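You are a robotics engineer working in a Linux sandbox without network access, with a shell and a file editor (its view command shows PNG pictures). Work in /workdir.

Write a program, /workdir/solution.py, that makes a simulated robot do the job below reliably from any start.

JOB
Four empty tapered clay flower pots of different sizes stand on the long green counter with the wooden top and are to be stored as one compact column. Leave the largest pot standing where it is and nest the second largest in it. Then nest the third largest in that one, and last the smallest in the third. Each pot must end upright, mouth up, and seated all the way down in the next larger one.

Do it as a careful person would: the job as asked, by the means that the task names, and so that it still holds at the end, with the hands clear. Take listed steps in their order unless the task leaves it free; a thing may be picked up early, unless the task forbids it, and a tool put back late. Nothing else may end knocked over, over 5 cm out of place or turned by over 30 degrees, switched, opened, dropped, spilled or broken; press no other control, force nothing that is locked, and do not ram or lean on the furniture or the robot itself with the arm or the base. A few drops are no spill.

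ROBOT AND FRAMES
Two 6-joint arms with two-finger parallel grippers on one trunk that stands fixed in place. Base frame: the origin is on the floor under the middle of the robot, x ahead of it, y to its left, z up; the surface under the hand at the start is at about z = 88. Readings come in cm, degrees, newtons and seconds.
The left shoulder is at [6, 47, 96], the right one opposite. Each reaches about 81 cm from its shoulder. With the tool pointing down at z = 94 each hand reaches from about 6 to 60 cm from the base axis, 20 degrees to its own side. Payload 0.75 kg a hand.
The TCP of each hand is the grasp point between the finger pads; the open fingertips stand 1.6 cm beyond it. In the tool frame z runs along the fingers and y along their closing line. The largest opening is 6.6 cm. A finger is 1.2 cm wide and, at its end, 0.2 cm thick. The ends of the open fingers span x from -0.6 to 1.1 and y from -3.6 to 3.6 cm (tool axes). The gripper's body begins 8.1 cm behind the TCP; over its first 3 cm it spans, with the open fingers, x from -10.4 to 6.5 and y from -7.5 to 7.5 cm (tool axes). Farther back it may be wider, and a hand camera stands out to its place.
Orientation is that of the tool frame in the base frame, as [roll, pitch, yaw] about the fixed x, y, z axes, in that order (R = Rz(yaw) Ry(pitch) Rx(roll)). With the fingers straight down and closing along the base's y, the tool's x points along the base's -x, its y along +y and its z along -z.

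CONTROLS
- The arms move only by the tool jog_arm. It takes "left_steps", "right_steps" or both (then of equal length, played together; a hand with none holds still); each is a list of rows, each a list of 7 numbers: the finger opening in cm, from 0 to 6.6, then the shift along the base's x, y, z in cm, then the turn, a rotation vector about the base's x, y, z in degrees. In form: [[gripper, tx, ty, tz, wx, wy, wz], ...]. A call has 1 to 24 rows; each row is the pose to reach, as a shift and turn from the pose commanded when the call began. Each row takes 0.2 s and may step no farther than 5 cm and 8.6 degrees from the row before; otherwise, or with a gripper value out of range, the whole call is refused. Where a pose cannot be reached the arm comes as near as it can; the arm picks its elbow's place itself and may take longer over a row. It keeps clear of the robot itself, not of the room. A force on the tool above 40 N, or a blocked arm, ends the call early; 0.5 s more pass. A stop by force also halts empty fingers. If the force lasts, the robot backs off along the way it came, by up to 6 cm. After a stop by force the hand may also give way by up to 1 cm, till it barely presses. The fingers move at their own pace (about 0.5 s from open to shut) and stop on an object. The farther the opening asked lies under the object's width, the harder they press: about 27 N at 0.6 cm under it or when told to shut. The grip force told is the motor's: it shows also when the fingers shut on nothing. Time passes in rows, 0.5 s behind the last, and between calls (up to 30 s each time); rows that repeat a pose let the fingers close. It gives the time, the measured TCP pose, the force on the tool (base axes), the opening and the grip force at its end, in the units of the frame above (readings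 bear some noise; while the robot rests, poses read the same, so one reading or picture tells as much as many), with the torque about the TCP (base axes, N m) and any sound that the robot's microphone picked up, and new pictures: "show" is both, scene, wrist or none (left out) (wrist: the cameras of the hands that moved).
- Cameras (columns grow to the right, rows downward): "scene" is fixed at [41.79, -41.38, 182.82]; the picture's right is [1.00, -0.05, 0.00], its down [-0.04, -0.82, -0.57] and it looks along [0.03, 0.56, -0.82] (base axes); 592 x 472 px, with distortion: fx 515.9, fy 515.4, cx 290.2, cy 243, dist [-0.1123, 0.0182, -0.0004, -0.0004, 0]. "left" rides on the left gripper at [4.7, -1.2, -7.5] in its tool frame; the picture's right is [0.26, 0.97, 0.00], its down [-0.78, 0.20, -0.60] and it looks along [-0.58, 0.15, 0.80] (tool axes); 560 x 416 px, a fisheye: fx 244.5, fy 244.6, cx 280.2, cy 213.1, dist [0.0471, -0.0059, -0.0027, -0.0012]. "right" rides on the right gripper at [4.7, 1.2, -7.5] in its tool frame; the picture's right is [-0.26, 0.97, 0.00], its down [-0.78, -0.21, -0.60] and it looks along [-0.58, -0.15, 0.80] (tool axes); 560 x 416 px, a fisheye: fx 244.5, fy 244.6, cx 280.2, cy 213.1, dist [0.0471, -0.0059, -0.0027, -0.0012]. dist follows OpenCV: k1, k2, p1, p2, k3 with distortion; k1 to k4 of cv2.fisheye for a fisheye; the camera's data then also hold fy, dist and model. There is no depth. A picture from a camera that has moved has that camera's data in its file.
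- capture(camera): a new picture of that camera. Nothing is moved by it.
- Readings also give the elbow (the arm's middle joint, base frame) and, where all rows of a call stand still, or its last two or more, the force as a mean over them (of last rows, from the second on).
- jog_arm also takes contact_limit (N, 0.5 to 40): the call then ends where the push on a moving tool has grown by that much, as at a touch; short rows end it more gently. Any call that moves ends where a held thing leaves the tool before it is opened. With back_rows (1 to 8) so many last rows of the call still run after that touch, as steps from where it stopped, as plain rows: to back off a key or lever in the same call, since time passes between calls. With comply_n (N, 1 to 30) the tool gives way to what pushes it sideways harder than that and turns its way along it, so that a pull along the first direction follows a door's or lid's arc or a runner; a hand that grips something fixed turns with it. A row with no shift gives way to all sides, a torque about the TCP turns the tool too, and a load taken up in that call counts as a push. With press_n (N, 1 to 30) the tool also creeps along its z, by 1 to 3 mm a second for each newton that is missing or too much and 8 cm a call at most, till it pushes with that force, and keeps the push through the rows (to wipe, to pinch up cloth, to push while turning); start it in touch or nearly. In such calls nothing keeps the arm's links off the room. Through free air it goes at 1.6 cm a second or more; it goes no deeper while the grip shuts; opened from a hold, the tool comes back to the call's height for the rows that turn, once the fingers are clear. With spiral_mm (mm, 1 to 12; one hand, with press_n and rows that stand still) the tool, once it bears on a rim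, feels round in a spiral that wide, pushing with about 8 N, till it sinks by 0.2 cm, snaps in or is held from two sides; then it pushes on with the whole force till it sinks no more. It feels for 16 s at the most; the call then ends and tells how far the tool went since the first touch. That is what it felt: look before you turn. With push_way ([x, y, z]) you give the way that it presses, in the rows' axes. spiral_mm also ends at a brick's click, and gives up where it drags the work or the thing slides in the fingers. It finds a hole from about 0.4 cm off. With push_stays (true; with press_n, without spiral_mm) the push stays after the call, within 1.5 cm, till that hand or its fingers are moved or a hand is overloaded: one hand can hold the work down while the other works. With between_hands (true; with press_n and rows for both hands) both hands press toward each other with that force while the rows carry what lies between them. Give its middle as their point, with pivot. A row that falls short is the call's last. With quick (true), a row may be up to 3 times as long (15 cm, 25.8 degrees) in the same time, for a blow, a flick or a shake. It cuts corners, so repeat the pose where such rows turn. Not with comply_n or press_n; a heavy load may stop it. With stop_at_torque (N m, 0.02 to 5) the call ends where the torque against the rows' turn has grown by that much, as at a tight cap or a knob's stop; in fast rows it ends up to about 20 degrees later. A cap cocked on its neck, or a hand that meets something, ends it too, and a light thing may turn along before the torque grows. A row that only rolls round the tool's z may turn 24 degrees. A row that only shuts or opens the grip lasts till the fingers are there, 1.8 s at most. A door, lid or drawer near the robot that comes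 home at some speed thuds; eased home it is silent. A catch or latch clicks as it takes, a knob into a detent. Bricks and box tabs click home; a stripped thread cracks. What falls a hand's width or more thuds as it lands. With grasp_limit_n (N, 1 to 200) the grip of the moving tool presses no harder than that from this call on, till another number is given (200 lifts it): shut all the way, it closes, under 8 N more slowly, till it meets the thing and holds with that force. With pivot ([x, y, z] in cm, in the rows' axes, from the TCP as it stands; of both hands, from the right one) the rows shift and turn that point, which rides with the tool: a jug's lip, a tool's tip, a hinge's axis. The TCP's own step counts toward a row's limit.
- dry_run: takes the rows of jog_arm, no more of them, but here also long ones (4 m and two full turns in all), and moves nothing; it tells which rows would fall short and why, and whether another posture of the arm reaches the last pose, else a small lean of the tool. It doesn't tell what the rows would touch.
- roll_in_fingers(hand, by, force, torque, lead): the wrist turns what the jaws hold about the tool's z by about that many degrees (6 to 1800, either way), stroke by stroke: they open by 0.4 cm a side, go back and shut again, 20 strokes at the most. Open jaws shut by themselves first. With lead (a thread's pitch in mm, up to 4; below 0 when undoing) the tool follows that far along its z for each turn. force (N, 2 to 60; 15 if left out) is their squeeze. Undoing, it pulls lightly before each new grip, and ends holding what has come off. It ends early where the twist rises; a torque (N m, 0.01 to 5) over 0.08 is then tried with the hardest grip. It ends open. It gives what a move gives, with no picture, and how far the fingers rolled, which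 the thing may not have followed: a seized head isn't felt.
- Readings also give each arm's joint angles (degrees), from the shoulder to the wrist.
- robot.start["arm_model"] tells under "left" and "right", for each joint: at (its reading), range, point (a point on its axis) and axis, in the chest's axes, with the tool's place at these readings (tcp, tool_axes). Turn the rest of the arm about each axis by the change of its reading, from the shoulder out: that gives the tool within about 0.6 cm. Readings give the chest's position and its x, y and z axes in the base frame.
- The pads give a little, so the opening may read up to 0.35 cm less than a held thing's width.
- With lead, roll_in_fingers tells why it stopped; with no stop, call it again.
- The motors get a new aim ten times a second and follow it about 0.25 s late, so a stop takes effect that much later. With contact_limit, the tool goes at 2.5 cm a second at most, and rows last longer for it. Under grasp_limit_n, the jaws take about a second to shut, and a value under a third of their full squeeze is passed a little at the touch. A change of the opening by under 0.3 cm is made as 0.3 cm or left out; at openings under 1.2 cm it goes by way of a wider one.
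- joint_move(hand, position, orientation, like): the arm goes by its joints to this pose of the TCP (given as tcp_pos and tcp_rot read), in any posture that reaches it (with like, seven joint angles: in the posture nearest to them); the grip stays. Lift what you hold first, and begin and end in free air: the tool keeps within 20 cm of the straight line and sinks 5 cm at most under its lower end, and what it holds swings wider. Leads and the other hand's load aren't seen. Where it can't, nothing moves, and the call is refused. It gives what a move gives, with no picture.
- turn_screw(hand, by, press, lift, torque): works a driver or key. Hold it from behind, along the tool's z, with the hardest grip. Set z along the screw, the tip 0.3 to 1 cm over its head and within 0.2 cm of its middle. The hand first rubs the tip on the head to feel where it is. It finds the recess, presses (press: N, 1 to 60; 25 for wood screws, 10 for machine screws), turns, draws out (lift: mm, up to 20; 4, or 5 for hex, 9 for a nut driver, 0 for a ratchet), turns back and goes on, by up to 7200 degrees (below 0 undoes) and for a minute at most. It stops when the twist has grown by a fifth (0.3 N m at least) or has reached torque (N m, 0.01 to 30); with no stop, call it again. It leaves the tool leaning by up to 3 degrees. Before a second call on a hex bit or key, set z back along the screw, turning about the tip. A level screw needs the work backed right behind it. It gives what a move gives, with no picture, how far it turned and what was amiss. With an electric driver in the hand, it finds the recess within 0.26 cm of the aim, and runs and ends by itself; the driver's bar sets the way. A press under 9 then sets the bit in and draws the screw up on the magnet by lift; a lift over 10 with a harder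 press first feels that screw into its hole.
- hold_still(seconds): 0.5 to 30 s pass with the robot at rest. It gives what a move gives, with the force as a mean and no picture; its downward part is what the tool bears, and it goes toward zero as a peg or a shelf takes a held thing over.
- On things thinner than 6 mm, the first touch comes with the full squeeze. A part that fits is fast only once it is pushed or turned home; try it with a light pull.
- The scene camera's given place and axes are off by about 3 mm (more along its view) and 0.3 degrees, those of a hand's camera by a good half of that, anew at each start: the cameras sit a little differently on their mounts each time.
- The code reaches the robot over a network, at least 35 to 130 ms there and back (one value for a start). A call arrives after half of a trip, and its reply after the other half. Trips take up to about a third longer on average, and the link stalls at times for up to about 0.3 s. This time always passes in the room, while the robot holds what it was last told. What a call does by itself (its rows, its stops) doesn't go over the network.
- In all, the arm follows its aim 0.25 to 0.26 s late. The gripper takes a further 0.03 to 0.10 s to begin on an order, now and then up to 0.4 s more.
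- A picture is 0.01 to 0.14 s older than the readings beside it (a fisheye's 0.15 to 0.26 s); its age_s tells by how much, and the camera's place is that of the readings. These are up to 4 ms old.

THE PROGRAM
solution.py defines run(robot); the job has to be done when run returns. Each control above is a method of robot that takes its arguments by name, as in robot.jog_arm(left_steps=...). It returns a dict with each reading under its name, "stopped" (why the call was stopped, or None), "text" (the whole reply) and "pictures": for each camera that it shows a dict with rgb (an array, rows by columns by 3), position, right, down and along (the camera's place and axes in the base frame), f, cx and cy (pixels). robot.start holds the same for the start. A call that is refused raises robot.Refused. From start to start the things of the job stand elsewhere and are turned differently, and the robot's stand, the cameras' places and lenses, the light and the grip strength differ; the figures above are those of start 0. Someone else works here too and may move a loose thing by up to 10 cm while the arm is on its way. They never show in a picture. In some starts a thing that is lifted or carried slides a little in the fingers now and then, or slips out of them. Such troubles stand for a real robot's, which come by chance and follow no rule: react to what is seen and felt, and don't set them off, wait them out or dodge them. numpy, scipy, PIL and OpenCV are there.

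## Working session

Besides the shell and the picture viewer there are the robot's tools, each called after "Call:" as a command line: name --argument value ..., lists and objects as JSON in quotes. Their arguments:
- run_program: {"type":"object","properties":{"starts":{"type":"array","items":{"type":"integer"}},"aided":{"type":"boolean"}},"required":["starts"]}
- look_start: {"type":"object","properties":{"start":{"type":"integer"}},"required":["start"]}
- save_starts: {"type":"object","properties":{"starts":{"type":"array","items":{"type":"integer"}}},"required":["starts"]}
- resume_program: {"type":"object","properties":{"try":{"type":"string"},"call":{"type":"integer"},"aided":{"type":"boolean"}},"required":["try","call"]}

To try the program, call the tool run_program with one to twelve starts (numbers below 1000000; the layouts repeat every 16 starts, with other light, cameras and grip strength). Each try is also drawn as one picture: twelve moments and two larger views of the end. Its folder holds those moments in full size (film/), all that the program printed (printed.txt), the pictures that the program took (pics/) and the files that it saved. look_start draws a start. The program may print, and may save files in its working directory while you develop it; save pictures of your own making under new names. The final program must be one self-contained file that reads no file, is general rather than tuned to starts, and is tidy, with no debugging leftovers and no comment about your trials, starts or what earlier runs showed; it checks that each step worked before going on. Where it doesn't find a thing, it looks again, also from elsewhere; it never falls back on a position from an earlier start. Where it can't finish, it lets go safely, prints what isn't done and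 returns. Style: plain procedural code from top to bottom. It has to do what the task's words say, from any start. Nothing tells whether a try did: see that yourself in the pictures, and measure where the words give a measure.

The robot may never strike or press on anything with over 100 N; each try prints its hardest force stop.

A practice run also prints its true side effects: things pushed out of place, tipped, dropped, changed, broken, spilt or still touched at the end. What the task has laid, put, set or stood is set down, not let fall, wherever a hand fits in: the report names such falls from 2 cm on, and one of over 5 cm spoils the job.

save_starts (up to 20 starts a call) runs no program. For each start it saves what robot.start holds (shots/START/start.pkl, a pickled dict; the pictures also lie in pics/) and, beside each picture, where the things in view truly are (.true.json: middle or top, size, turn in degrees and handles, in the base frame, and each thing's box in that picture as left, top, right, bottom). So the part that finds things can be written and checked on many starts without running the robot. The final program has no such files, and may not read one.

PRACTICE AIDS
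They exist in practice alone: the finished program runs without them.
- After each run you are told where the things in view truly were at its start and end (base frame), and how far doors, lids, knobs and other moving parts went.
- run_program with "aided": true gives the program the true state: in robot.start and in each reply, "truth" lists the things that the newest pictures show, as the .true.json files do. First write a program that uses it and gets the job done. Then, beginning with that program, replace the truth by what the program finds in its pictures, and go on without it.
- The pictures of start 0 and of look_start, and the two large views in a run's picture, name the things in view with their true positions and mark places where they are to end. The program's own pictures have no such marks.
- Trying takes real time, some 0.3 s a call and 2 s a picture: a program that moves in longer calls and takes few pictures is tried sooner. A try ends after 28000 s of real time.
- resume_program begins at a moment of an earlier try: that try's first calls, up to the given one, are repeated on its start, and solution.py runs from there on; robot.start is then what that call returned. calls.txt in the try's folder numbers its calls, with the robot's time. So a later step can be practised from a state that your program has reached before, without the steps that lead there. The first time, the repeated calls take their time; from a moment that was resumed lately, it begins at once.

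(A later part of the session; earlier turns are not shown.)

```bash
cd /workdir && cat src/a_head.py src/b_vision.py
```

```text
"""Nest four clay flower pots into one column, largest first.

Each pot is pinched by its collar, with the hand tilted as far as the arm's reach asks for, and is
guided into the largest pot by the hand's own camera. Lengths are in cm and angles in degrees.
A pot is a dict of its diameter ("size"), the middle of its mouth ("mouth") and its "axis".
A pose is a pair of the TCP's position and the tool's rotation matrix.
"""
import cv2
import numpy as np
from scipy.ndimage import map_coordinates
from scipy.spatial.transform import Rotation

UP = np.array([0.0, 0.0, 1.0])
COUNTER, TOP_THICKNESS = 88.0, 4.0
COUNTER_TOP = np.array([[0, 0, 999, 0, COUNTER]])
HANDS = ("left", "right")

# The pots: diameters, and the other measures as shares of the diameter.
SIZES = (11.0, 9.0, 7.0, 6.0)
HEIGHT, COLLAR, SHOULDER_WIDTH, FOOT_WIDTH = 0.9, 0.175, 0.95, 0.63
WALL = 0.46
LARGEST = SIZES[0]

# Clay is redder than wood. The cameras' tone curve adds to the redness of both: log brightness, and what it adds there.
TONE_CURVE = [3.2, 3.65, 4.1, 4.3, 4.9], [0.0, -0.04, 0.07, 0.04, -0.13]

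# A pot on its side: the angle by which its axis rises toward the mouth, and the height of its middle.
LYING_RISE, LYING_HEIGHT = 12.5, 0.4

# A pot's wall has eight flats, and it sinks all the way only with its flats along those of the next larger pot.
# The fingers shut to less than FLAT on a flat. Below: how far a rim lies above the next larger one, seated and caught.
FLAT_TO_FLAT, FLAT = 45, 0.52
SEATED = {9.0: -0.92, 7.0: -1.25, 6.0: 0.9}
CAUGHT = {9.0: -0.25, 7.0: -0.3, 6.0: 1.75}

# The grip: how deep the fingertips reach below the rim, the openings, and the forces.
PINCH_DEPTH = {11.0: 1.1, 9.0: 0.95, 7.0: 0.7, 6.0: 0.7}
WIDE, READY, LOOSE, EMPTY, SHUT = 6.6, 3.0, 1.3, 0.22, 0.0
CARRY_HEIGHT = 2.2
LIGHTLY, GENTLY, FIRMLY = 3, 8, 200

# A caught pot is turned from inside: how deep the fingertips reach into it, and the angle of one stroke.
SPREAD_DEPTH = {9.0: 1.2, 7.0: 0.8, 6.0: 0.7}
TWIST = 17

# The coffee mill and the wall behind it, as upright cylinders round its crank's pivot: x, y, radius, bottom, top.
CRANK_HEIGHT = 109.5
MILL = np.array([[-7.5, -7.5, 1.6, 108, 111], [-5, -7, 1.6, 108, 111], [-4, -3.5, 1.6, 108.5, 110.5],
                 [-3.5, 0, 1.6, 108.3, 110.7], [2, 0, 3.6, 103.5, 114], [8, 0, 3.6, 106, 113], [2.2, 0, 5.3, 113, 126],
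                 [113, 0, 100, 0, 200]])

# The arms: shoulders, links, and the play that friction gives each joint to either side.
SHOULDER = {"left": np.array([6.0, 47.0, 96.0]), "right": np.array([6.0, -47.0, 96.0])}
UPPER_ARM, FOREARM, HAND_LENGTH = 30.58, 30.0, 19.97
PARKING = {"left": np.array([28.0, 45.0, 114.0]), "right": np.array([28.0, -47.0, 114.0])}
FULL_STRETCH = 56.8
JOINT_RANGE = np.array([[-120, 120], [-60, 78], [0, 150], [-165, 165], [12, 122], [-165, 165]])
PLAY = np.array([0.13, 1.1, 0.38, 0.05, 0.2, 0.08])

# A finger, slice by slice along the tool's z: z, x from and to, y from and to beyond half the opening.
FINGERTIP = np.array([0.4, 0.0, 1.85])
FINGER = np.array([[1.85, -0.2, 1.0, -0.05, 0.4], [0.0, -0.8, 1.4, 0.1, 1.25], [-2.0, -1.6, 1.9, 0.25, 2.0],
                   [-3.6, -2.2, 2.3, 0.35, 2.4], [-4.5, -2.6, 3.1, 0.4, 2.5], [-5.5, -3.0, 3.6, 0.4, 2.6],
                   [-7.0, -3.0, 3.6, 0.4, 2.6]])

# The hand as spheres in the tool's frame: x, y (for a finger, beyond half the opening), z, radius.
FINGER_SPHERES = np.array([[0.3, 0.3, 0.9, 0.7], [0.2, 0.7, -1.5, 1.4], [0.2, 1.1, -4.5, 2.2]])
BODY_SPHERES = np.array([[0, -5, -9.5, 2.8], [0, 0, -9.5, 2.8], [0, 5, -9.5, 2.8], [4.9, 0, -8, 1.9], [-1, 0, -13, 4],
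                         [-1, 0, -17, 3.5], [0, 0, -21, 4], [-9.3, 0, -11.5, 3.5]])

# A held pot as rings of spheres: the ring's width and depth, the number of spheres and their radius.
POT_SPHERES = (0.76, 0.1, 12, 0.14), (0.0, 0.55, 1, 0.42)

# A move whose cost is higher than this is not tried.
HOPELESS = 90


# ---------------------------------------------------------------- geometry

def unit(v):
    return v / (np.linalg.norm(v, axis=-1, keepdims=True) + 1e-12)


def level(v):
    return v * [1.0, 1.0, 0.0]


def gap(a, b):
    """Horizontal distance."""
    return float(np.linalg.norm(level(a - b)))


def turn(vector):
    return Rotation.from_rotvec(vector, degrees=True).as_matrix()


def turn_between(start, end):
    return Rotation.from_matrix(end @ start.T).as_rotvec(degrees=True)


def angle(a, b):
    return float(np.degrees(np.arctan2(np.linalg.norm(np.cross(a, b)), a @ b)))


def align(a, b):
    """The smallest rotation that takes direction a to direction b."""
    return turn(unit(np.cross(a, b)) * angle(a, b))


def across(axis):
    """Two directions at right angles to the axis and to each other."""
    first = unit(np.cross(axis, np.eye(3)[np.argmin(np.abs(axis))]))
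    return first, np.cross(axis, first)


def grid(*ranges):
    return np.stack(np.meshgrid(*ranges, indexing="ij"), -1).reshape(-1, len(ranges))


def span(reach, step):
    count = int(round(reach / step))
    return np.arange(-count, count + 1) * step


def make_pot(size, mouth, axis=UP):
    return {"size": size, "mouth": np.array(mouth, float), "axis": np.array(axis, float)}


def middle_of(pot):
    return pot["mouth"] - HEIGHT / 2 * pot["size"] * pot["axis"]


def is_upright(pot):
    return pot["axis"][2] > 0.7


def resting(size, place, axis=UP):
    """A pot on the counter with its middle over a place: upright, lying or upside down, as is nearest to the axis."""
    if abs(axis[2]) > 0.7:
        axis, height = np.sign(axis[2]) * UP, HEIGHT / 2
    else:
        axis, height = unit(unit(level(axis)) + np.tan(np.radians(LYING_RISE)) * UP), LYING_HEIGHT
    return make_pot(size, level(place) + (COUNTER + height * size) * UP + HEIGHT / 2 * size * axis, axis)


def ring(pot, width, depth, count=24):
    """Points round a pot; width and depth are shares of its diameter."""
    first, second = across(pot["axis"])
    phase = np.linspace(0, 2 * np.pi, count, endpoint=False)[:, None]
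    spokes = np.cos(phase) * first + np.sin(phase) * second
    return pot["mouth"] + pot["size"] * (width / 2 * spokes - depth * pot["axis"])


def finger_points(side, opening, heights):
    """Points of a finger in the tool's frame, for each of some heights along the tool's z."""
    x_from, x_to, y_from, y_to = (np.interp(-heights, -FINGER[:, 0], FINGER[:, k])[:, None] for k in range(1, 5))
    x, y = grid(np.linspace(0, 1, 7), np.linspace(0, 1, 3)).T
    x, y = x_from + x * (x_to - x_from), y_from + y * (y_to - y_from)
    return np.stack([x, side * (opening / 2 + y), heights[:, None] + 0 * x], -1)


def carried(pot, pose):
    """A pot that is given in the tool's frame, in the base frame."""
    return make_pot(pot["size"], pose[0] + pose[1] @ pot["mouth"], pose[1] @ pot["axis"])


def in_tool(pot, pose):
    return make_pot(pot["size"], (pot["mouth"] - pose[0]) @ pose[1], pot["axis"] @ pose[1])


# ---------------------------------------------------------------- pictures

def project(view, points):
    x, y, z = np.moveaxis((points - view["eye"]) @ view["axes"].T, -1, 0)
    k = view["dist"]
    radius = np.hypot(x, y) + 1e-9
    off_axis = np.arctan2(radius, z)
    if view["model"] == "fisheye":
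        t = np.minimum(off_axis, 1.6)
        scale = t * (1 + k[0] * t ** 2 + k[1] * t ** 4 + k[2] * t ** 6 + k[3] * t ** 8) / radius
    else:
        t = np.tan(np.minimum(off_axis, 0.85))
        scale = t * (1 + k[0] * t ** 2 + k[1] * t ** 4 + k[4] * t ** 6) / radius
    return np.stack([view["f"] * scale * x + view["cx"], view["fy"] * scale * y + view["cy"]], -1)


def sample(image, pixels, order=1):
    return map_coordinates(image, [pixels[..., 1], pixels[..., 0]], order=order, cval=0.0)


def paint(mask, view, points, value=0):
    hull = cv2.convexHull(np.round(project(view, points)).astype(np.int32))
    cv2.fillConvexPoly(mask, hull, value)


def paint_pot(mask, view, pot, value=0):
    paint(mask, view, np.vstack([ring(pot, 1, 0), ring(pot, 1, COLLAR)]), value)
    paint(mask, view, np.vstack([ring(pot, SHOULDER_WIDTH, COLLAR), ring(pot, FOOT_WIDTH, HEIGHT)]), value)


def open_to(view, in_front=()):
    """The part of a picture that neither the fingers nor the given pots cover."""
    mask = view["open"].copy()
    for pot in in_front:
        paint_pot(mask, view, pot)
    return cv2.erode(mask, np.ones((5, 5), np.uint8), borderValue=0).astype(np.float32)


def open_against(view, pot, behind):
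    """The same for a pot before another one, without that part of its outline where clay meets clay."""
    inside = np.zeros_like(view["open"])
    paint_pot(inside, view, pot, 1)
    inside = cv2.erode(inside, np.ones((13, 13), np.uint8))
    return np.maximum(open_to(view, [behind]), open_to(view) * inside)


def make_view(shot, pose=None, read_pose=None, opening=None):
    """Colour maps and camera of a picture. A hand's camera is carried from the read pose to the given one."""
    view = {key: shot[key] for key in ("f", "fy", "cx", "cy", "dist", "model")}
    left, _, right = np.linalg.svd(np.array([shot["right"], shot["down"], shot["along"]], float))
    view["axes"], view["eye"] = left @ right, np.array(shot["position"], float)
    rgb = cv2.GaussianBlur(shot["rgb"].astype(np.float32), (0, 0), 0.8)
    view["open"] = np.ones(rgb.shape[:2], np.uint8)
    if pose is not None:
        correction = pose[1] @ read_pose[1].T
        view["eye"] = pose[0] + correction @ (view["eye"] - read_pose[0])
        view["axes"] = view["axes"] @ correction.T
        rows, columns = np.indices(rgb.shape[:2])
        view["open"][np.hypot(columns - view["cx"], rows - view["cy"]) > 1.12 * view["f"]] = 0
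        for side in (-1, 1):
            slices = finger_points(side, opening, FINGER[:, 0])
            for near, far in zip(slices, slices[1:]):
                paint(view["open"], view, pose[0] + np.vstack([near, far]) @ pose[1].T)
    logs = np.log(rgb + 3)
    view["light"] = logs.mean(2)
    view["red"] = logs @ np.float32([1.0, -1.64, 0.6]) - np.interp(view["light"], *TONE_CURVE).astype(np.float32)
    view["tint"] = logs[..., 0] - logs[..., 2]
    view["warm"] = np.clip((view["tint"] - 0.35) / 0.2, 0, 1)
    top = project(view, grid(np.arange(28, 80, 1.5), np.arange(-50, 40, 1.5), [COUNTER]))
    top = top[sample(view["warm"] * view["open"], top, 0) > 0.9]
    wood = np.percentile(sample(view["red"], top, 0), 45) if len(top) > 30 else np.median(view["red"])
    view["clay"] = np.clip((view["red"] - wood - 0.04) / 0.11, 0, 1) * view["warm"]
    return view


# ---------------------------------------------------------------- pots in pictures

def cone_outline(eye, mouths, axes, top, bottom, count):
    """Outline of cone sections seen from the eye; top and bottom are (radius, depth below the mouth).

    Gives points, a step along the outline at each, and which of them belong to the outline.
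    """
    to_eye = eye - mouths
    rise = np.sum(to_eye * axes, -1, keepdims=True)
    aside = to_eye - rise * axes
    toward, sideways = unit(aside)[:, None], np.cross(axes, unit(aside))[:, None]
    slope = (top[0] - bottom[0]) / (bottom[1] - top[1])
    distance = np.linalg.norm(aside, axis=-1, keepdims=True) + 1e-9
    edge = np.arccos(np.clip((top[0] + slope * (rise + top[1])) / distance, -1, 1))
    round_about = np.linspace(-np.pi, np.pi, count, endpoint=False) + 0 * edge
    down = (np.arange(max(2, int(count * (bottom[1] - top[1]) / (2 * np.pi * top[0])))) + 0.5)
    down = down / len(down) + 0 * edge
    phase = np.hstack([round_about, round_about[:, ::2], edge + 0 * down, -edge + 0 * down])
    share = np.hstack([0 * round_about, 0 * round_about[:, ::2] + 1, down, down])
    facing = np.abs(phase) < edge
    on_top, on_bottom = share == 0, share == 1
    seen = np.where(on_top, facing != (rise > -top[1]),
                    np.where(on_bottom, facing != (rise < -bottom[1]), (edge > 0.25) & (edge < 2.9)))
    spokes = np.cos(phase)[..., None] * toward + np.sin(phase)[..., None] * sideways
    radius, depth = (top[i] + share * (bottom[i] - top[i]) for i in (0, 1))
    points = mouths[:, None] + radius[..., None] * spokes - depth[..., None] * axes[:, None]
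    along = np.where((on_top | on_bottom)[..., None], np.cross(axes[:, None], spokes), axes[:, None] + slope * spokes)
    return points, along, seen


def score_poses(view, size, mouths, axes, slack, mask):
    """How well the clay colour ends at the outline of a pot at each of many poses: at best 1."""
    axes = np.broadcast_to(axes, mouths.shape)
    points, along, seen = cone_outline(view["eye"], mouths, axes, (0.505 * size, 0.03 * size),
                                       (FOOT_WIDTH / 2 * size, HEIGHT * size), 20)
    outward = unit(np.cross(along, points - view["eye"]))
    outward *= np.sign(np.sum(outward * (points - (mouths - 0.4 * size * axes)[:, None]), -1, keepdims=True))
    inner, outer = project(view, points - slack * outward), project(view, points + slack * outward)
    usable = seen * sample(mask, inner, 0) * sample(mask, outer, 0)
    inside = sample(view["clay"], inner)
    fit = inside - sample(view["clay"], outer) - 0.3 * (1 - inside)
    return (fit * usable).sum(1) / (0.65 * usable.sum(1) + 0.35 * seen.sum(1) + 1e-9)


def pot_edges(view, pot, rim_only):
    """Points on a pot's visible edges, their outward normals in the picture, and which lie on the rim's top."""
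    size, mouth, axis = pot["size"], pot["mouth"], pot["axis"]
    to_eye = view["eye"] - mouth
    rise = to_eye @ axis
    count = int(np.clip(0.45 * view["f"] * size / np.linalg.norm(to_eye), 28, 64))
    points, along, rim_top = [], [], []
    if not rim_only:
        collar = (size / 2, 0.0), (size / 2, COLLAR * size)
        body = (SHOULDER_WIDTH / 2 * size, COLLAR * size), (FOOT_WIDTH / 2 * size, HEIGHT * size)
        for part, other in ((collar, body), (body, collar)):
            spots, steps, seen = (a[0] for a in cone_outline(view["eye"], mouth[None], axis[None], *part, count))
            rays = spots - view["eye"]
            for share in np.linspace(0, 1, 5):
                radius, depth = (other[0][i] + share * (other[1][i] - other[0][i]) for i in (0, 1))
                crossing = rays * ((-depth - rise) / (rays @ axis + 1e-9))[:, None] + to_eye + depth * axis
                seen = seen & (np.linalg.norm(crossing, axis=1) > radius)
            points.append(spots[seen])
            along.append(steps[seen])
            rim_top.append(np.zeros(seen.sum()))
    if rise > 0.15 * size:
        for width, side in ((1 - 2 * WALL / size, -1), (1, 1))[:1 + rim_only]:
            spots = ring(pot, width, 0, count)
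            spokes = unit(spots - mouth)
            seen = rim_only | (spokes @ unit(to_eye) > -0.5 * unit(to_eye) @ axis + 0.45 * (1 - unit(to_eye) @ axis))
            points.append(spots[seen])
            along.append(np.cross(axis, spokes[seen]))
            rim_top.append(np.full(seen.sum(), side))
    if not points:
        return np.zeros((0, 3)), np.zeros((0, 2)), np.zeros(0)
    points, along, rim_top = np.vstack(points), np.vstack(along), np.hstack(rim_top)
    pixels = project(view, points)
    normals = unit(project(view, points + 0.01 * along) - pixels)[:, ::-1] * [1, -1]
    inward = np.where(rim_top[:, None] == 0, mouth - 0.3 * size * axis, mouth) - points
    normals *= -np.sign(np.sum(normals * (project(view, points + 0.01 * inward) - pixels), 1, keepdims=True))
    return points, normals, rim_top


def find_edges(view, mask, pixels, normals, rim_top, reach):
    """For each outline point the offset of the best edge along its normal, and that edge's strength."""
    offsets = np.arange(-reach - 1.5, reach + 1.6, 0.5)
    lines = pixels[:, None] + offsets[:, None] * normals[:, None]
    red, light, clay = (sample(view[name], lines) for name in ("red", "light", "clay"))
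    red, light = red[:, :-6] - red[:, 6:], light[:, 1:-5] - light[:, 5:-1]
    outline = (0.7 * np.tanh(red / 0.14) + 0.55 * np.tanh(np.abs(light) / 0.25)) * (0.4 + 0.6 * clay[:, :-6])
    strength = np.where(rim_top[:, None] == 0, outline, np.tanh(rim_top[:, None] * light / 0.4))
    visible = sample(mask, lines, 0)
    visible = visible[:, :-6] * visible[:, 6:]
    offsets = offsets[3:-3]
    best = np.argmax(strength * visible * (1 - 0.35 * (offsets / reach) ** 2), 1)
    usable = visible[:, len(offsets) // 2] > 0
    return offsets[best], np.clip(strength[np.arange(len(best)), best], 0, 1) * usable, usable


def fit_pot(view, start, prior, spread, mask, reaches, rim_only=False):
    """Fit a pot's edges to a picture, held to the prior by spread (cm across, cm up, degrees of lean).

    The result also tells the share of its visible edges that were found ("match") and their number ("support").
    """
    pot = make_pot(start["size"], start["mouth"], start["axis"])
    stiffness = 1 / np.array([spread[0], spread[0], spread[1], spread[2], spread[2]])
    for reach in reaches:
        points, normals, rim_top = pot_edges(view, pot, rim_only)
        if len(points) < 8:
            return dict(pot, match=0.0, support=0.0)
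        pixels = project(view, points)
        offsets, strength, usable = find_edges(view, mask, pixels, normals, rim_top, reach)
        tolerance = 1.0 + 0.006 * pot["size"] * view["f"] / np.linalg.norm(points - view["eye"], axis=1)
        pivots = np.array(across(pot["axis"]))
        motions = [np.broadcast_to(e, points.shape) for e in np.eye(3)]
        motions += [np.radians(np.cross(pivot, points - pot["mouth"])) for pivot in pivots]
        slopes = np.stack([np.sum((project(view, points + 0.01 * m) - pixels) * normals, 1) / 0.01 for m in motions], 1)
        pull = np.r_[prior["mouth"] - pot["mouth"], pivots @ np.degrees(np.cross(pot["axis"], prior["axis"]))]
        step = np.zeros(5)
        for width in (reach, reach / 2, reach / 4, reach / 4):
            weights = 0.5 * strength / (1 + ((offsets - slopes @ step) / np.maximum(width, tolerance)) ** 2) ** 2
            step = np.linalg.solve((slopes.T * weights) @ slopes + np.diag(stiffness ** 2),
                                   (slopes.T * weights) @ offsets + stiffness ** 2 * pull)
        pot["mouth"], pot["axis"] = pot["mouth"] + step[:3], turn(step[3:] @ pivots) @ pot["axis"]
    found = np.minimum(strength / 0.45, 1) * (np.abs(offsets - slopes @ step) < tolerance)
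    return dict(pot, match=float(found.sum() / max(usable.sum(), 1)), support=float(found.sum()))


def peaks(scores, places, apart, count):
    """Indices of the best scores whose places lie apart."""
    scores, chosen = scores.copy(), []
    for _ in range(count):
        chosen.append(int(np.argmax(scores)))
        scores[np.linalg.norm(places - places[chosen[-1]], axis=1) < apart] = -9
    return chosen


def refit(view, pot, doubt, lean, mask):
    """The best fit of a pot that is expected at a pose, give or take doubt (cm across and up) and lean (degrees)."""
    sideways = span(doubt[0], doubt[0] / 7)
    mouths = pot["mouth"] + grid(sideways, sideways, span(doubt[1], doubt[1] / 2))
    scores = score_poses(view, pot["size"], mouths, pot["axis"], 0.25 + doubt[0] / 14, mask)
    starts = [pot] + [dict(pot, mouth=mouths[index]) for index in peaks(scores, mouths, doubt[0] / 3, 3)]
    best = dict(pot, match=0.0, support=0.0)
    dice = np.random.default_rng(0)
    for trial in range(14):
        if trial >= len(starts):
            if best["match"] > 0.8:
                break
            base = best if trial % 2 else pot
            mouth = base["mouth"] + 0.3 * dice.normal(size=3) * np.minimum([doubt[0], doubt[0], doubt[1]], 1.5)
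            starts.append(make_pot(pot["size"], mouth, turn(0.7 * lean * dice.normal(size=3)) @ base["axis"]))
        fit = fit_pot(view, starts[trial], pot, (doubt[0] / 2, doubt[1] / 2, lean / 2), mask, (10, 7, 5, 4, 4, 4))
        if fit["match"] * fit["support"] > best["match"] * best["support"]:
            best = fit
    return best


def find_rim(view, mask, column, rims, size):
    """Where a pot's rim shows as a bright ring in the column, whose other rims lie at the given heights.

    Gives its height above the next larger rim, and how clear the ring is: at best 1.
    """
    outer = rims[SIZES[SIZES.index(size) - 1]]
    rises, scores = np.arange(SEATED[size] - 0.5, CAUGHT[size] + 0.5, 0.05), []
    for height in outer + rises:
        visible = mask
        for other, above in rims.items():
            if above > height + 0.1:
                mouth = np.zeros(mask.shape, np.uint8)
                paint(mouth, view, ring(dict(column, size=other), 1 - 2 * WALL / other, -above / other), 1)
                visible = visible * mouth
        rings = [project(view, ring(dict(column, size=size), 1 - (1.1 * WALL + inset) / size, -height / size, 72))
                 for inset in (0, -0.8, 0.8)]
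        on_rim, *beside = (sample(view["light"], pixels) for pixels in rings)
        usable = sample(visible, rings[0], 0)
        scores.append(np.tanh((on_rim - beside) / 0.3).mean(0) @ usable / max(usable.sum(), 30))
    return rises[np.argmax(scores)], max(scores)


def find_pots(view, sizes, known):
    """Search the whole counter for pots that stand, lie or are upside down.

    Gives them by size, together with the known ones that nothing speaks against.
    """
    places = grid(np.arange(22, 86, 0.8), np.arange(-54, 40, 0.8), [0])
    sideways = [turn(azimuth * UP)[0] for azimuth in range(0, 360, 20)]
    mask = open_to(view)
    clay = cv2.blur(view["clay"] * mask, (9, 9))
    spread, discount = ((3.0, 1.2, 3.0), 0.12) if view["model"] == "fisheye" else ((2.0, 0.3, 1.0), 0.0)
    fits = [dict(pot, score=pot.get("score", 0.9)) for pot in known.values()]
    for size in sizes:
        stances = ([UP], spread[2], 0.0), (sideways, 8, 0.1), ([-UP], spread[2], 0.1)
        for axes, lean, unlikely in stances[:1 if size == LARGEST else 3]:
            models = [resting(size, np.zeros(3), axis) for axis in axes]
            near = places[sample(clay, project(view, places + middle_of(models[0]) + 0.15 * size * UP), 0) > 0.2]
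            if not len(near):
                continue
            mouths = np.vstack([near + model["mouth"] for model in models])
            axes = np.repeat([model["axis"] for model in models], len(near), 0)
            scores = score_poses(view, size, mouths, axes, 0.55, mask)
            for index in peaks(scores, mouths, 3.0, 5):
                if scores[index] > 0.2:
                    guess = make_pot(size, mouths[index], axes[index])
                    pot = fit_pot(view, guess, guess, (*spread[:2], lean), mask, (3, 2, 2, 2))
                    colour = score_poses(view, size, pot["mouth"][None], pot["axis"], 0.35, mask)[0]
                    score = colour + 0.5 * pot["match"] - unlikely - discount
                    fits.append(dict(resting(size, middle_of(pot), pot["axis"]), score=score))
    found = {}
    for pot in sorted(fits, key=lambda fit: -fit["score"]):
        apart = all(gap(middle_of(pot), middle_of(other)) > 0.4 * (pot["size"] + size) for size, other in found.items())
        if pot["score"] > 0.72 and apart and pot["size"] not in found:
            found[pot["size"]] = pot
    return found
```

```bash
cd /workdir && cat src/c_mill.py src/d_arm.py
```

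```text
# ---------------------------------------------------------------- the counter's edge, the coffee mill and its glass

def find_front(view):
    """The x at which the counter's wooden top begins."""
    xs = np.arange(12, 56, 0.5)
    pixels = project(view, grid(xs, np.arange(-40, 36, 1.0), [COUNTER]))
    tint, seen = (sample(view[name], pixels).reshape(len(xs), -1) for name in ("tint", "open"))
    wood = np.median(tint[xs > 42][seen[xs > 42] > 0])
    wooden = np.clip(1.5 - np.abs(tint / wood - 1) / 0.15, 0, 1)
    steps = [np.mean((wooden[k + 2:k + 6] - wooden[k - 5:k - 1]) * seen[k - 5] * seen[k + 5])
             for k in range(5, len(xs) - 6)]
    front = xs[5 + np.argmax(steps)] + 0.5
    return front + TOP_THICKNESS * max(front - view["eye"][0], 0) / (view["eye"][2] - COUNTER)


def contrast(view, colour, full, high, low, places):
    """How much a colour map is higher at some points of a thing than at others, for many places of it: at best 1.

    A place is x, y and the turn (a rotation vector) by which the camera's view is off.
    """
    mask, values = open_to(view), []
    for offsets in (high, low):
        points = offsets + level(places[:, :3])[:, None]
        pixels = project(view, points + np.cross(np.radians(places[:, None, 2:]), points - view["eye"]))
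        values.append((sample(view[colour], pixels), sample(mask, pixels, 0)))
    usable = values[0][1] * values[1][1]
    return (np.tanh((values[0][0] - values[1][0]) / full) * usable).sum(1) / (0.6 * usable.sum(1) + 0.4 * len(high))


def score_mill(view, places, slack):
    """Match the edges of the mill's dark body, bright hub, wooden knob and board, and the foot of the wall."""
    def disc(x, y, radius):
        return [x, y, CRANK_HEIGHT] + radius * np.array([[0, np.cos(a), np.sin(a)] for a in np.arange(12) * np.pi / 6])

    def board(grow):
        return np.vstack([grid([13.3], [-6.4 - grow, 6.4 + grow], np.arange(92, 114, 3.0)),
                          grid([13.3], span(4, 2), [90.2 - grow])])

    def wall(rise):
        return grid([14.3], span(20, 4), [COUNTER + rise])

    near = 0.6 * slack
    return (contrast(view, "light", 0.7, disc(-1, 0, 3.3 + near), disc(-1, 0, 3.3 - near), places)
            + contrast(view, "light", 0.7, disc(-4.9, 0, 1 - near), disc(-4.9, 0, 1 + near), places) / 2
            + contrast(view, "tint", 0.4, disc(-7.4, -7.5, 1.4 - near), disc(-7.4, -7.5, 1.4 + near), places)
            + contrast(view, "tint", 0.4, board(-slack), board(slack), places) * 1.5
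            + contrast(view, "tint", 0.4, wall(-slack), wall(slack), places)) / 5


def find_mill(view):
    """The place of the wall mill, with the turn by which the view is off, and how well it matches."""
    places = grid(np.arange(62, 90, 4.0), np.arange(-55, 5, 1.2), [0], span(6, 1.5), [0])
    scores = score_mill(view, places, 1.5)
    dice = np.random.default_rng(0)
    for slack, spread in zip((1.3, 1.1, 0.9, 0.7, 0.6, 0.5, 0.4, 0.4), (1.0, 0.8, 0.5, 0.35, 0.25, 0.15, 0.1, 0.05)):
        best = places[np.argsort(-scores)[:12]]
        steps = spread * dice.normal(size=(1800, 5)) * [3, 0.8, 2.5, 1.2, 3]
        steps[:, 1] -= np.radians(steps[:, 4]) * (best[0, 0] - view["eye"][0])
        steps[:, 1] += steps[:, 0] * (best[0, 1] - view["eye"][1]) / (best[0, 0] - view["eye"][0])
        places = np.vstack([best, np.tile(best, (150, 1)) + steps])
        scores = score_mill(view, places, slack) - 0.0005 * np.sum(places[:, 2:] ** 2, 1)
    return places[np.argmax(scores)], scores.max()


def find_glass(view, mill):
    """The place under the mill where a glass dulls the wood's colour."""
    toward = unit(level(view["eye"] - mill[:3]))
    sides = np.cross(UP, toward) * np.array([[-1], [1]] * 3)
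    spokes = np.vstack([sides, unit(toward + 0.6 * sides[:2]), toward])
    rise = np.array([1, 1, 3, 3, 5, 5, 0, 0, 0])[:, None]
    middles, radii, slack = (COUNTER + rise) * UP, 2.9 + 0.11 * rise, np.where(rise > 0, 0.6, 1.2)
    places = mill + grid(span(9, 0.5), span(10, 0.5), [0], [0], [0])
    scores = contrast(view, "tint", 0.5, middles + (radii + slack) * spokes, middles + (radii - slack) * spokes, places)
    return places[np.argmax(scores)], scores.max()


# ---------------------------------------------------------------- the arms

def joints_of(hand, position, rotation):
    """Waist, shoulder, elbow, roll, pitch and spin for one pose or many, and the wrist's distance from the shoulder."""
    wrist = position - HAND_LENGTH * rotation[..., 2] - SHOULDER[hand]
    stretch = np.linalg.norm(wrist, axis=-1)
    elbow = np.arccos(np.clip((stretch ** 2 - UPPER_ARM ** 2 - FOREARM ** 2) / (2 * UPPER_ARM * FOREARM), -1, 1))
    waist = np.arctan2(wrist[..., 1], wrist[..., 0])
    bend = np.arctan2(FOREARM * np.sin(elbow), UPPER_ARM + FOREARM * np.cos(elbow))
    shoulder = np.arccos(wrist[..., 2] / stretch) - bend
    forearm = Rotation.from_euler("ZY", np.stack([waist, shoulder + elbow], -1))
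    wrist_joints = (forearm.inv() * Rotation.from_matrix(rotation)).as_euler("ZYZ")
    return np.degrees(np.concatenate([np.stack([waist, shoulder, elbow], -1), wrist_joints], -1)), stretch


def pose_of(hand, joints):
    """The pose for one set of joint angles or many."""
    upper_arm = Rotation.from_euler("ZY", joints[..., :2], degrees=True)
    forearm = Rotation.from_euler("ZY", joints[..., :2] + joints[..., 2:3] * [0, 1], degrees=True)
    tool = (forearm * Rotation.from_euler("ZYZ", joints[..., 3:], degrees=True)).as_matrix()
    wrist = SHOULDER[hand] + upper_arm.apply(UPPER_ARM * UP) + forearm.apply(FOREARM * UP)
    return wrist + HAND_LENGTH * tool[..., 2], tool


def read_pose(state, hand):
    reading = state["reading"]
    return (np.array(reading[hand + "_tcp_pos"], float),
            Rotation.from_euler("xyz", reading[hand + "_tcp_rot"], degrees=True).as_matrix())


def hand_pose(state, hand):
    """The read pose, corrected by the lean that the hand's camera has shown."""
    position, rotation = read_pose(state, hand)
    return position, rotation @ state["lean"][hand]


def shifted(pose, shift):
    return pose[0] + shift, pose[1]


def subdivide(poses, longest, widest):
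    fine = [poses[0]]
    for start, end in zip(poses, poses[1:]):
        shift, spin = end[0] - start[0], turn_between(start[1], end[1])
        count = int(max(1, np.ceil(np.linalg.norm(shift) / longest), np.ceil(np.linalg.norm(spin) / widest)))
        fine += [(start[0] + share * shift, turn(share * spin) @ start[1]) for share in np.arange(1, count + 1) / count]
    return fine


def drive(state, hand, path, step=2.5, free=True):
    """Take a hand through some poses; tells whether nothing stopped it.

    Each joint's aim leads by the play that its friction gives it, and falls back to the middle of that play once the
    hand is there. What a short move in free air misses by tells how wide the play is.
    """
    start = state["aim"].pop(hand, None) or read_pose(state, hand)
    as_read = [(position, rotation @ state["lean"][hand].T) for position, rotation in path]
    poses = subdivide([start] + as_read, step, 5.0)
    joints = [joints_of(hand, *pose)[0] for pose in poses]
    aims, lead, (low, high) = [start], np.zeros(6), state["play"][hand]
    for before, after in zip(joints, joints[1:]):
        lead = np.clip(lead + 8 * (after - before), low, high)
        aims.append(pose_of(hand, after + lead))
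    middle = (low + high) / 2
    aims = subdivide(aims + [aims[-1]] * 3 + [pose_of(hand, joints[-1] + middle)], 4.8, 8.3)
    for first in range(0, len(aims) - 1, 24):
        origin = aims[first]
        rows = [[state["opening"][hand], *(position - origin[0]).tolist(), *turn_between(origin[1], rotation).tolist()]
                for position, rotation in aims[first + 1:first + 25]]
        try:
            state["reading"] = state["robot"].jog_arm(**{hand + "_steps": rows})
        except state["robot"].Refused:
            return False
        if state["reading"]["stopped"] or "out of reach" in state["reading"]["text"]:
            return False
    if not free:
        state["aim"][hand] = poses[-1]
    elif np.linalg.norm(poses[-1][0] - start[0]) < 2:
        miss = joints_of(hand, *read_pose(state, hand))[0] - joints[-1]
        low, high = low + miss * (lead > low), high + miss * (lead < high)
    state["play"][hand] = np.clip(low - middle, -2.2 * PLAY, 0), np.clip(high - middle, 0, 2.2 * PLAY)
    return True


def reach(state, hand, path, within=0.3, step=2.5):
    """Drive along a path and correct what the readings show of the rest; tells whether the hand is there."""
    goal = path[-1]
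    for _ in range(3):
        if not drive(state, hand, path, step):
            return False
        (position, rotation), path = hand_pose(state, hand), [goal]
        miss = np.linalg.norm(goal[0] - position)
        if miss < within and np.linalg.norm(turn_between(rotation, goal[1])) < 2:
            break
    return miss < within + 0.5


def set_fingers(state, hand, opening, force=FIRMLY):
    """Open or shut the fingers; gives the opening that they come to."""
    state["opening"][hand] = opening
    rows = [[opening, 0, 0, 0, 0, 0, 0]] * (3 if force == FIRMLY else 8)
    state["reading"] = state["robot"].jog_arm(**{hand + "_steps": rows}, grasp_limit_n=force)
    return state["reading"][hand + "_opening"]


def hand_view(state, hand):
    shot = state["robot"].capture(camera=hand)["pictures"][hand]
    return make_view(shot, hand_pose(state, hand), read_pose(state, hand), state["reading"][hand + "_opening"])


def scene_view(state):
    return make_view(state["robot"].capture(camera="scene")["pictures"]["scene"])


def tilted(heading, tilt, axis=UP):
    """The tool's rotation that points down the axis, tilted toward the heading; the fingers close across both."""
    along = heading * np.sin(np.radians(tilt)) - axis * np.cos(np.radians(tilt))
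    closing = np.cross(axis, heading)
    return np.stack([np.cross(closing, along), closing, along], -1)
```

```bash
cd /workdir && cat src/e_plan.py
```

```text
# ---------------------------------------------------------------- planning

def obstacles(state, leave_out=()):
    """What stands about, as upright cylinders: x, y, radius, bottom, top."""
    rows = list(state["fixtures"])
    for size, pot in state["pots"].items():
        if size in leave_out:
            continue
        top = max(ring(pot, 1, 0)[:, 2].max(), ring(pot, FOOT_WIDTH, HEIGHT)[:, 2].max())
        for depth, radius in ((0, 0.5),) if is_upright(pot) else ((0.25, 0.55), (0.65, 0.42)):
            rows.append([*(pot["mouth"] - depth * size * pot["axis"])[:2], radius * size, 0, top])
    return np.array(rows).reshape(-1, 5)


def hand_shape(opening, held=None):
    """The hand, and the pot in it, as spheres in the tool's frame."""
    finger = FINGER_SPHERES + [0, max(opening, READY) / 2, 0, 0]
    pot = [[*middle, radius * held["size"]] for width, depth, count, radius in POT_SPHERES if held
           for middle in ring(held, width, depth, count)]
    return np.vstack([finger, finger * [1, -1, 1, 1], BODY_SPHERES, *pot])


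def clearance(positions, rotations, cylinders, spheres):
    """The least distance of a hand's spheres from the cylinders, for many poses."""
    middles = (positions[..., None, :] + spheres[:, :3] @ np.swapaxes(rotations, -1, -2))[..., None, :]
    aside = np.linalg.norm(middles[..., :2] - cylinders[:, :2], axis=-1) - cylinders[:, 2]
    above = np.maximum(middles[..., 2] - cylinders[:, 4], cylinders[:, 3] - middles[..., 2])
    distance = np.hypot(np.maximum(aside, 0), np.maximum(above, 0)) + np.minimum(np.maximum(aside, above), 0)
    return (distance - spheres[:, 3:]).min((-1, -2), initial=99)


def strain(hand, positions, rotations):
    """A cost for poses that stretch the arm out or bring a joint near its end."""
    joints, stretch = joints_of(hand, positions.reshape(-1, 3), rotations.reshape(-1, 3, 3))
    beyond = np.maximum(np.maximum(JOINT_RANGE[:, 0] - joints, joints - JOINT_RANGE[:, 1]), 0).sum(1)
    cost = 100 * np.maximum(stretch - FULL_STRETCH, 0) + 0.5 * np.maximum(stretch - 54.5, 0) ** 2 + 10 * beyond
    return (cost + (joints[:, 3] / 50) ** 2).reshape(positions.shape[:-1])


def crowding(distance):
    """A cost for passing things at a small distance."""
    return 1.5 * np.maximum(3.5 - distance, 0) ** 2 + 40 * np.maximum(0.7 - distance, 0)


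def grazing(positions, rotations, spheres):
    """A cost for poses that bring a hand's spheres close to the counter."""
    return 40 * np.maximum(1.2 - clearance(positions, rotations, COUNTER_TOP, spheres), 0)


def brink(state, positions, rotations, held):
    """A cost for poses that hold a pot near the counter's front edge."""
    return 0.15 * np.maximum(state["front"] + 9 - (positions + rotations @ middle_of(held))[..., 0], 0) ** 2


def by_collar(size, tilt, side, depth):
    """A pot in the tool's frame when the fingers are on its collar at one side, so deep below the rim."""
    heading = np.eye(3)[0]
    rotation = tilted(heading, tilt)
    tip = side * (size - WALL) / 2 * rotation[:, 1] + depth * (np.tan(np.radians(tilt)) / 2 * heading - UP)
    return in_tool(make_pot(size, np.zeros(3)), (tip - rotation @ FINGERTIP, rotation))


def by_foot(size, tilt):
    """A pot in the tool's frame when its foot is between the fingers."""
    rotation = tilted(np.eye(3)[0], tilt)
    tip = 0.4 * rotation[:, 2] - (HEIGHT * size - (0.9 if size > 8 else 1.8)) * UP
    return in_tool(make_pot(size, np.zeros(3)), (tip - rotation @ FINGERTIP, rotation))


def by_inside(size, rim, tilt):
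    """The largest pot in the tool's frame when the fingers are inside a nested pot with its rim at that height."""
    heading = np.eye(3)[0]
    rotation = tilted(heading, tilt)
    tip = (SPREAD_DEPTH[size] + 0.2) * np.tan(np.radians(tilt)) * heading + (rim - SPREAD_DEPTH[size]) * UP
    return in_tool(make_pot(LARGEST, np.zeros(3)), (tip - rotation @ FINGERTIP, rotation))


def holding(held, pot, heading):
    """The pose that puts a held pot where the given one is, with the pads along a heading (one or many)."""
    own = unit(np.cross([0, 1, 0], held["axis"]))
    heading = unit(heading - pot["axis"] * (heading @ pot["axis"])[..., None])
    frame = np.stack([heading, np.cross(pot["axis"], heading), pot["axis"] + 0 * heading], -1)
    rotation = frame @ np.stack([own, np.cross(held["axis"], own), held["axis"]])
    return pot["mouth"] - rotation @ held["mouth"], rotation


def withdrawn(pose, back=0, lift=0, out=0, shift=0, tilt=0):
    """One pose or many, drawn back against its tilt, lifted, drawn out along the fingers, shifted and tilted more."""
    heading = unit(level(pose[1][..., 2]))
    position = pose[0] + shift + lift * UP - back * heading - out * pose[1][..., 2]
    return position, turn(tilt * np.cross(heading, UP)) @ pose[1]


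def approach(pot, opening):
    """The stations on the way to a grip: into the column, onto a collar, onto a fallen pot's foot or into its mouth."""
    if opening == LOOSE:
        return {"back": 7, "lift": 7, "tilt": 4}, {"back": 1, "lift": 4.2, "tilt": 7}, {}
    if is_upright(pot):
        return {"back": 7, "lift": 5}, {"lift": 3.2}, {}
    if opening == WIDE:
        return {"out": 8, "lift": 2}, {"out": 4.5}, {}
    return {"out": 6.5, "lift": 2, "shift": 2.4 * pot["axis"]}, {"out": 1.5, "shift": 2.4 * pot["axis"]}, {}


def awkwardness(hand, opening, poses, stations, cylinders):
    """For each of many poses a cost of taking the hand there through the stations."""
    stops, spheres = [withdrawn(poses, **station) for station in stations], hand_shape(opening)
    positions, rotations = (np.array([stop[k] for stop in stops]) for k in (0, 1))
    return (strain(hand, positions, rotations).max(0) + grazing(positions, rotations, spheres).max(0)
            + crowding(clearance(positions, rotations, cylinders, spheres).min(0)))


def best_heading(hand, opening, held, pot, stations, cylinders, flat=None, before=None):
    """The cost and the heading at which a hand best holds a pot at its place and at the stations on the way there.

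    With the direction of a flat, only headings along the flats count.
    With the hand's pose before, turning from there counts too.
    """
    first, step = (across(pot["axis"])[0], 6) if flat is None else (flat, FLAT_TO_FLAT)
    headings = turn(np.outer(range(0, 360, step), pot["axis"])) @ first
    poses = holding(held, pot, headings)
    costs = awkwardness(hand, opening, poses, stations, cylinders)
    if before is not None:
        turns = turn_between(before[1], poses[1])
        midway = (before[0] + poses[0]) / 2, turn(turns / 2) @ before[1]
        spins = np.abs(joints_of(hand, *poses)[0][:, 5] - joints_of(hand, *before)[0][5])
        costs += (np.maximum(np.linalg.norm(turns, axis=1), spins - 45) / 45) ** 2
        costs += np.clip(strain(hand, *midway) - 100, 0, 30)
    return costs.min(), headings[np.argmin(costs)]


def in_column(state, size):
    """A pot in the middle of the column, as deep as the fingers can take it."""
    rim = state["rims"][SIZES[SIZES.index(size) - 1]] + PINCH_DEPTH[size]
    return make_pot(size, state["pots"][LARGEST]["mouth"] + rim * UP)


def entry(state, size):
    """The stations of a pot that goes into the column: foot first over the rim, through the mouth, near its seat."""
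    top = 2.4 + HEIGHT * size + (state["pots"][LARGEST]["mouth"] - in_column(state, size)["mouth"])[2]
    return {"back": 1.1, "lift": top, "tilt": 11}, {"back": 0.5, "lift": top - 4.2, "tilt": 5}, {"lift": 1.3}


def lookouts(state, hand, seat):
    """Poses beside the column for a look at it and at the held pot: a low one if there is room, and a high one."""
    held = state["held"]
    size, spheres = held["size"], hand_shape(SHUT, held)
    aside = np.sign(held["mouth"][1]) * unit(level(seat[1][:, 1]))
    high = withdrawn(seat, back=9, lift=entry(state, size)[0]["lift"], shift=(3 + size / 2) * aside, tilt=5)
    lift = COUNTER + CARRY_HEIGHT + HEIGHT * size - in_column(state, size)["mouth"][2]
    offsets = grid(np.arange(4, 17, 2.0), np.arange(2, 11, 2.0) + size / 2)
    low = [withdrawn(seat, back=back, lift=lift, shift=far * aside) for back, far in offsets]
    positions, rotations = (np.array([pose[k] for pose in low]) for k in (0, 1))
    costs = crowding(clearance(positions, rotations, obstacles(state), spheres)) + grazing(positions, rotations, spheres)
    costs += brink(state, positions, rotations, held) + np.maximum(strain(hand, positions, rotations) - 5, 0)
    costs += 0.5 * np.linalg.norm(offsets - [9, 3 + size / 2], axis=1)
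    return [low[np.argmin(costs)], high] if costs.min() < 12 else [high]


def finger_room(state, pose):
    """How far a hand must rise from a pose for its loosened fingers to clear the rims of the column."""
    heights = np.arange(FINGERTIP[2], -5, -0.15)
    fingers = np.vstack([finger_points(side, LOOSE, heights) for side in (-1, 1)]).reshape(-1, 3)
    points = pose[0] + fingers @ pose[1].T - state["pots"][LARGEST]["mouth"]
    radii = np.linalg.norm(level(points), axis=1)
    return max(np.max(rim - points[np.abs(radii - (size - WALL) / 2) < WALL / 2, 2], initial=0)
               for size, rim in state["rims"].items())


def grips(pot, goal):
    """The grips that may take a pot to a goal, each as its tilt, the pot in the tool's frame and the opening."""
    size = pot["size"]
    if not is_upright(goal):
        return [(tilt, by_foot(size, tilt), WIDE) for tilt in range(90, 151, 5)]
    tilts = range(21, 72, 3) if is_upright(pot) else [*range(-66, -11, 6), *range(12, 67, 6)]
    depth = PINCH_DEPTH[size] if is_upright(pot) else COLLAR * size
    return [(tilt, by_collar(size, tilt, side, depth), READY) for tilt in tilts for side in (-1, 1)]


def distrust(state, hand, held):
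    """A cost for a grip like those that have failed."""
    return 6 * sum(hand == move["hand"] and np.linalg.norm(held["mouth"] - move["held"]["mouth"]) < 1
                   for move in state["failed"])


def best_move(state, pot, goal, nesting=False):
    """The hand, grip and headings that best take a pot to a goal, with their cost."""
    size, moves = pot["size"], [{"cost": np.inf}]
    around_pot, around_goal = obstacles(state, [size]), obstacles(state, [size, LARGEST] if nesting else [size])
    stations, flat = (entry(state, size), state["flat"]) if nesting else (({"lift": 4.5}, {}), None)
    for hand in HANDS:
        if max(gap(pot["mouth"], SHOULDER[hand]), gap(goal["mouth"], SHOULDER[hand])) > 79:
            continue
        for tilt, held, opening in grips(pot, goal):
            pick_cost, pick_heading = best_heading(hand, opening, held, pot, approach(pot, opening), around_pot)
            if pick_cost > HOPELESS:
                continue
            picking = holding(held, pot, pick_heading)
            put_cost, put_heading = best_heading(hand, opening, held, goal, stations, around_goal, flat, picking)
            tilt_cost = 0.35 * tilt + 1.5 * max(tilt - 48, 0) if nesting else 0.15 * abs(tilt)
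            cost = pick_cost + put_cost + tilt_cost + distrust(state, hand, held)
            moves.append({"cost": cost, "hand": hand, "held": held, "opening": opening, "pick_heading": pick_heading,
                          "put_heading": put_heading, "goal": goal, "nesting": nesting})
    return min(moves, key=lambda move: move["cost"])


def plan_pinch(state, choice, tilt_cost):
    """The hand and heading that best take one of some grips on the column."""
    pot, cylinders, moves = state["pots"][LARGEST], obstacles(state, [LARGEST]), []
    for hand in HANDS:
        for tilt, held, opening in choice:
            cost, heading = best_heading(hand, opening, held, pot, approach(pot, opening), cylinders)
            cost += tilt_cost * tilt + distrust(state, hand, held)
            moves.append({"cost": cost, "hand": hand, "held": held, "opening": opening, "pick_heading": heading})
    return min(moves, key=lambda move: move["cost"])


def placer(state):
    """The hand that is nearer to the column."""
    return min(HANDS, key=lambda hand: gap(state["pots"][LARGEST]["mouth"], SHOULDER[hand]))


def free_places(state, pot, farthest):
    """Three places for a pot with room round them and within easy reach, each with a cost for the lack of room."""
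    nearest = max(state["front"] + 7, 32)
    places = grid(np.arange(nearest, max(farthest, nearest + 5), 2.0), np.arange(-24, 17, 2.0), [COUNTER])
    cylinders = obstacles(state, [pot["size"]])
    room = (np.linalg.norm(places[:, None, :2] - cylinders[:, :2], axis=-1) - cylinders[:, 2]).min(1) - pot["size"] / 2
    room = np.minimum(room, places[:, 0] - state["front"] - 4)
    easy = {hand: 62 if hand == placer(state) else 68 for hand in HANDS}
    far = [np.maximum(np.linalg.norm(level(places - SHOULDER[hand]), axis=1) - easy[hand], 0) for hand in HANDS]
    merit = np.minimum(room, 8) - sum(far) - 0.1 * np.linalg.norm(level(places - pot["mouth"]), axis=1)
    return [(places[index], crowding(room[index] - 1)) for index in peaks(merit, places, 6.0, 3)]


def plan_move(state, size):
    """The next move of a pot: into the column, to a free place from which that goes better, or, lying, nearer by."""
    pot, goal = state["pots"][size], in_column(state, size)
    move = best_move(state, pot, goal, True) if is_upright(pot) else {"cost": np.inf}
    if move["cost"] < 26:
        return move
    options = [(move["cost"], move)]
    for place, cramped in free_places(state, pot, 57) + ([] if is_upright(pot) else free_places(state, pot, 41)):
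        stop = resting(size, place)
        move = best_move(state, pot, stop)
        options.append((move["cost"] + best_move(state, stop, goal, True)["cost"] + 3 + cramped, move))
    if not is_upright(pot) and min(move["cost"] for _, move in options) > 45:
        for place, cramped in free_places(state, pot, 45):
            for azimuth in range(0, 360, 45):
                stop = resting(size, place, turn(azimuth * UP)[0])
                move = best_move(state, pot, stop)
                if move["cost"] < HOPELESS:
                    righting = best_move(state, stop, resting(size, place))
                    options.append((move["cost"] + righting["cost"] + 15 + cramped, move))
    move = min(options, key=lambda option: option[0])[1]
    return move if move["cost"] < HOPELESS else None


def turning(hand, start, goal, shares):
    """The tool's rotations at shares of the way from one pose to another: the shortest turn, if the joints allow it."""
    swing, probes = turn_between(start[1], goal[1]), np.linspace(0, 1, 30)[:, None]
    joints = joints_of(hand, start[0] + probes * (goal[0] - start[0]), turn(probes * swing) @ start[1])[0]
    if np.abs(np.diff(joints, axis=0)).max() < 90:
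        return turn(np.outer(shares, swing)) @ start[1]
    return pose_of(hand, joints[0] + np.outer(shares, joints[-1] - joints[0]))[1]


def travel(state, hand, goal, held=None):
    """Take a hand to a pose by a way clear of things, and low if it carries a pot; tells whether it is there."""
    start, cylinders = hand_pose(state, hand), obstacles(state)
    spheres, lowest = hand_shape(state["reading"][hand + "_opening"], held), min(start[0][2], goal[0][2])
    dice, best = np.random.default_rng(0), start[0] + np.outer([1 / 3, 2 / 3], goal[0] - start[0])
    shares = np.arange(1, 9)[:, None] / 8
    for spread in (9, 5, 2):
        vias = best + spread * dice.normal(size=(150, 2, 3)) * dice.random((150, 1, 1))
        vias[0] = best
        if spread == 9:
            vias[1:7] = [[start[0] + lift * UP, level(goal[0]) + (start[0][2] + lift) * UP] for lift in range(2, 14, 2)]
            vias[7:50, :, 2] = lowest
        vias[..., 2] = np.maximum(vias[..., 2], lowest)
        corners = np.concatenate([np.tile(start[0], (150, 1, 1)), vias, np.tile(goal[0], (150, 1, 1))], 1)
        positions = (corners[:, :-1, None] + shares * np.diff(corners, axis=1)[:, :, None]).reshape(150, -1, 3)
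        steps = np.repeat(np.linalg.norm(np.diff(corners, axis=1), axis=-1) + 0.01, 8, 1) / 8
        rotations = turning(hand, start, goal, np.cumsum(steps, 1) / steps.sum(1, keepdims=True)).reshape(150, -1, 3, 3)
        distance = clearance(positions, rotations, cylinders, spheres)
        costs = 1 + crowding(distance) + grazing(positions, rotations, spheres) + 0.3 * strain(hand, positions, rotations)
        if held is not None:
            costs += 3 * np.tanh((positions[..., 2] - lowest) / 6) + brink(state, positions, rotations, held)
        index = np.argmin((costs * steps).sum(1))
        best = vias[index]
    if distance[index].min() < min(clearance(*start, cylinders, spheres) - 0.3, 0):
        return False
    path = [(positions[index, k], rotations[index, k]) for k in range(3, 24, 4)]
    return reach(state, hand, path, 0.8, 3.0 if held is None else 2.0)
```

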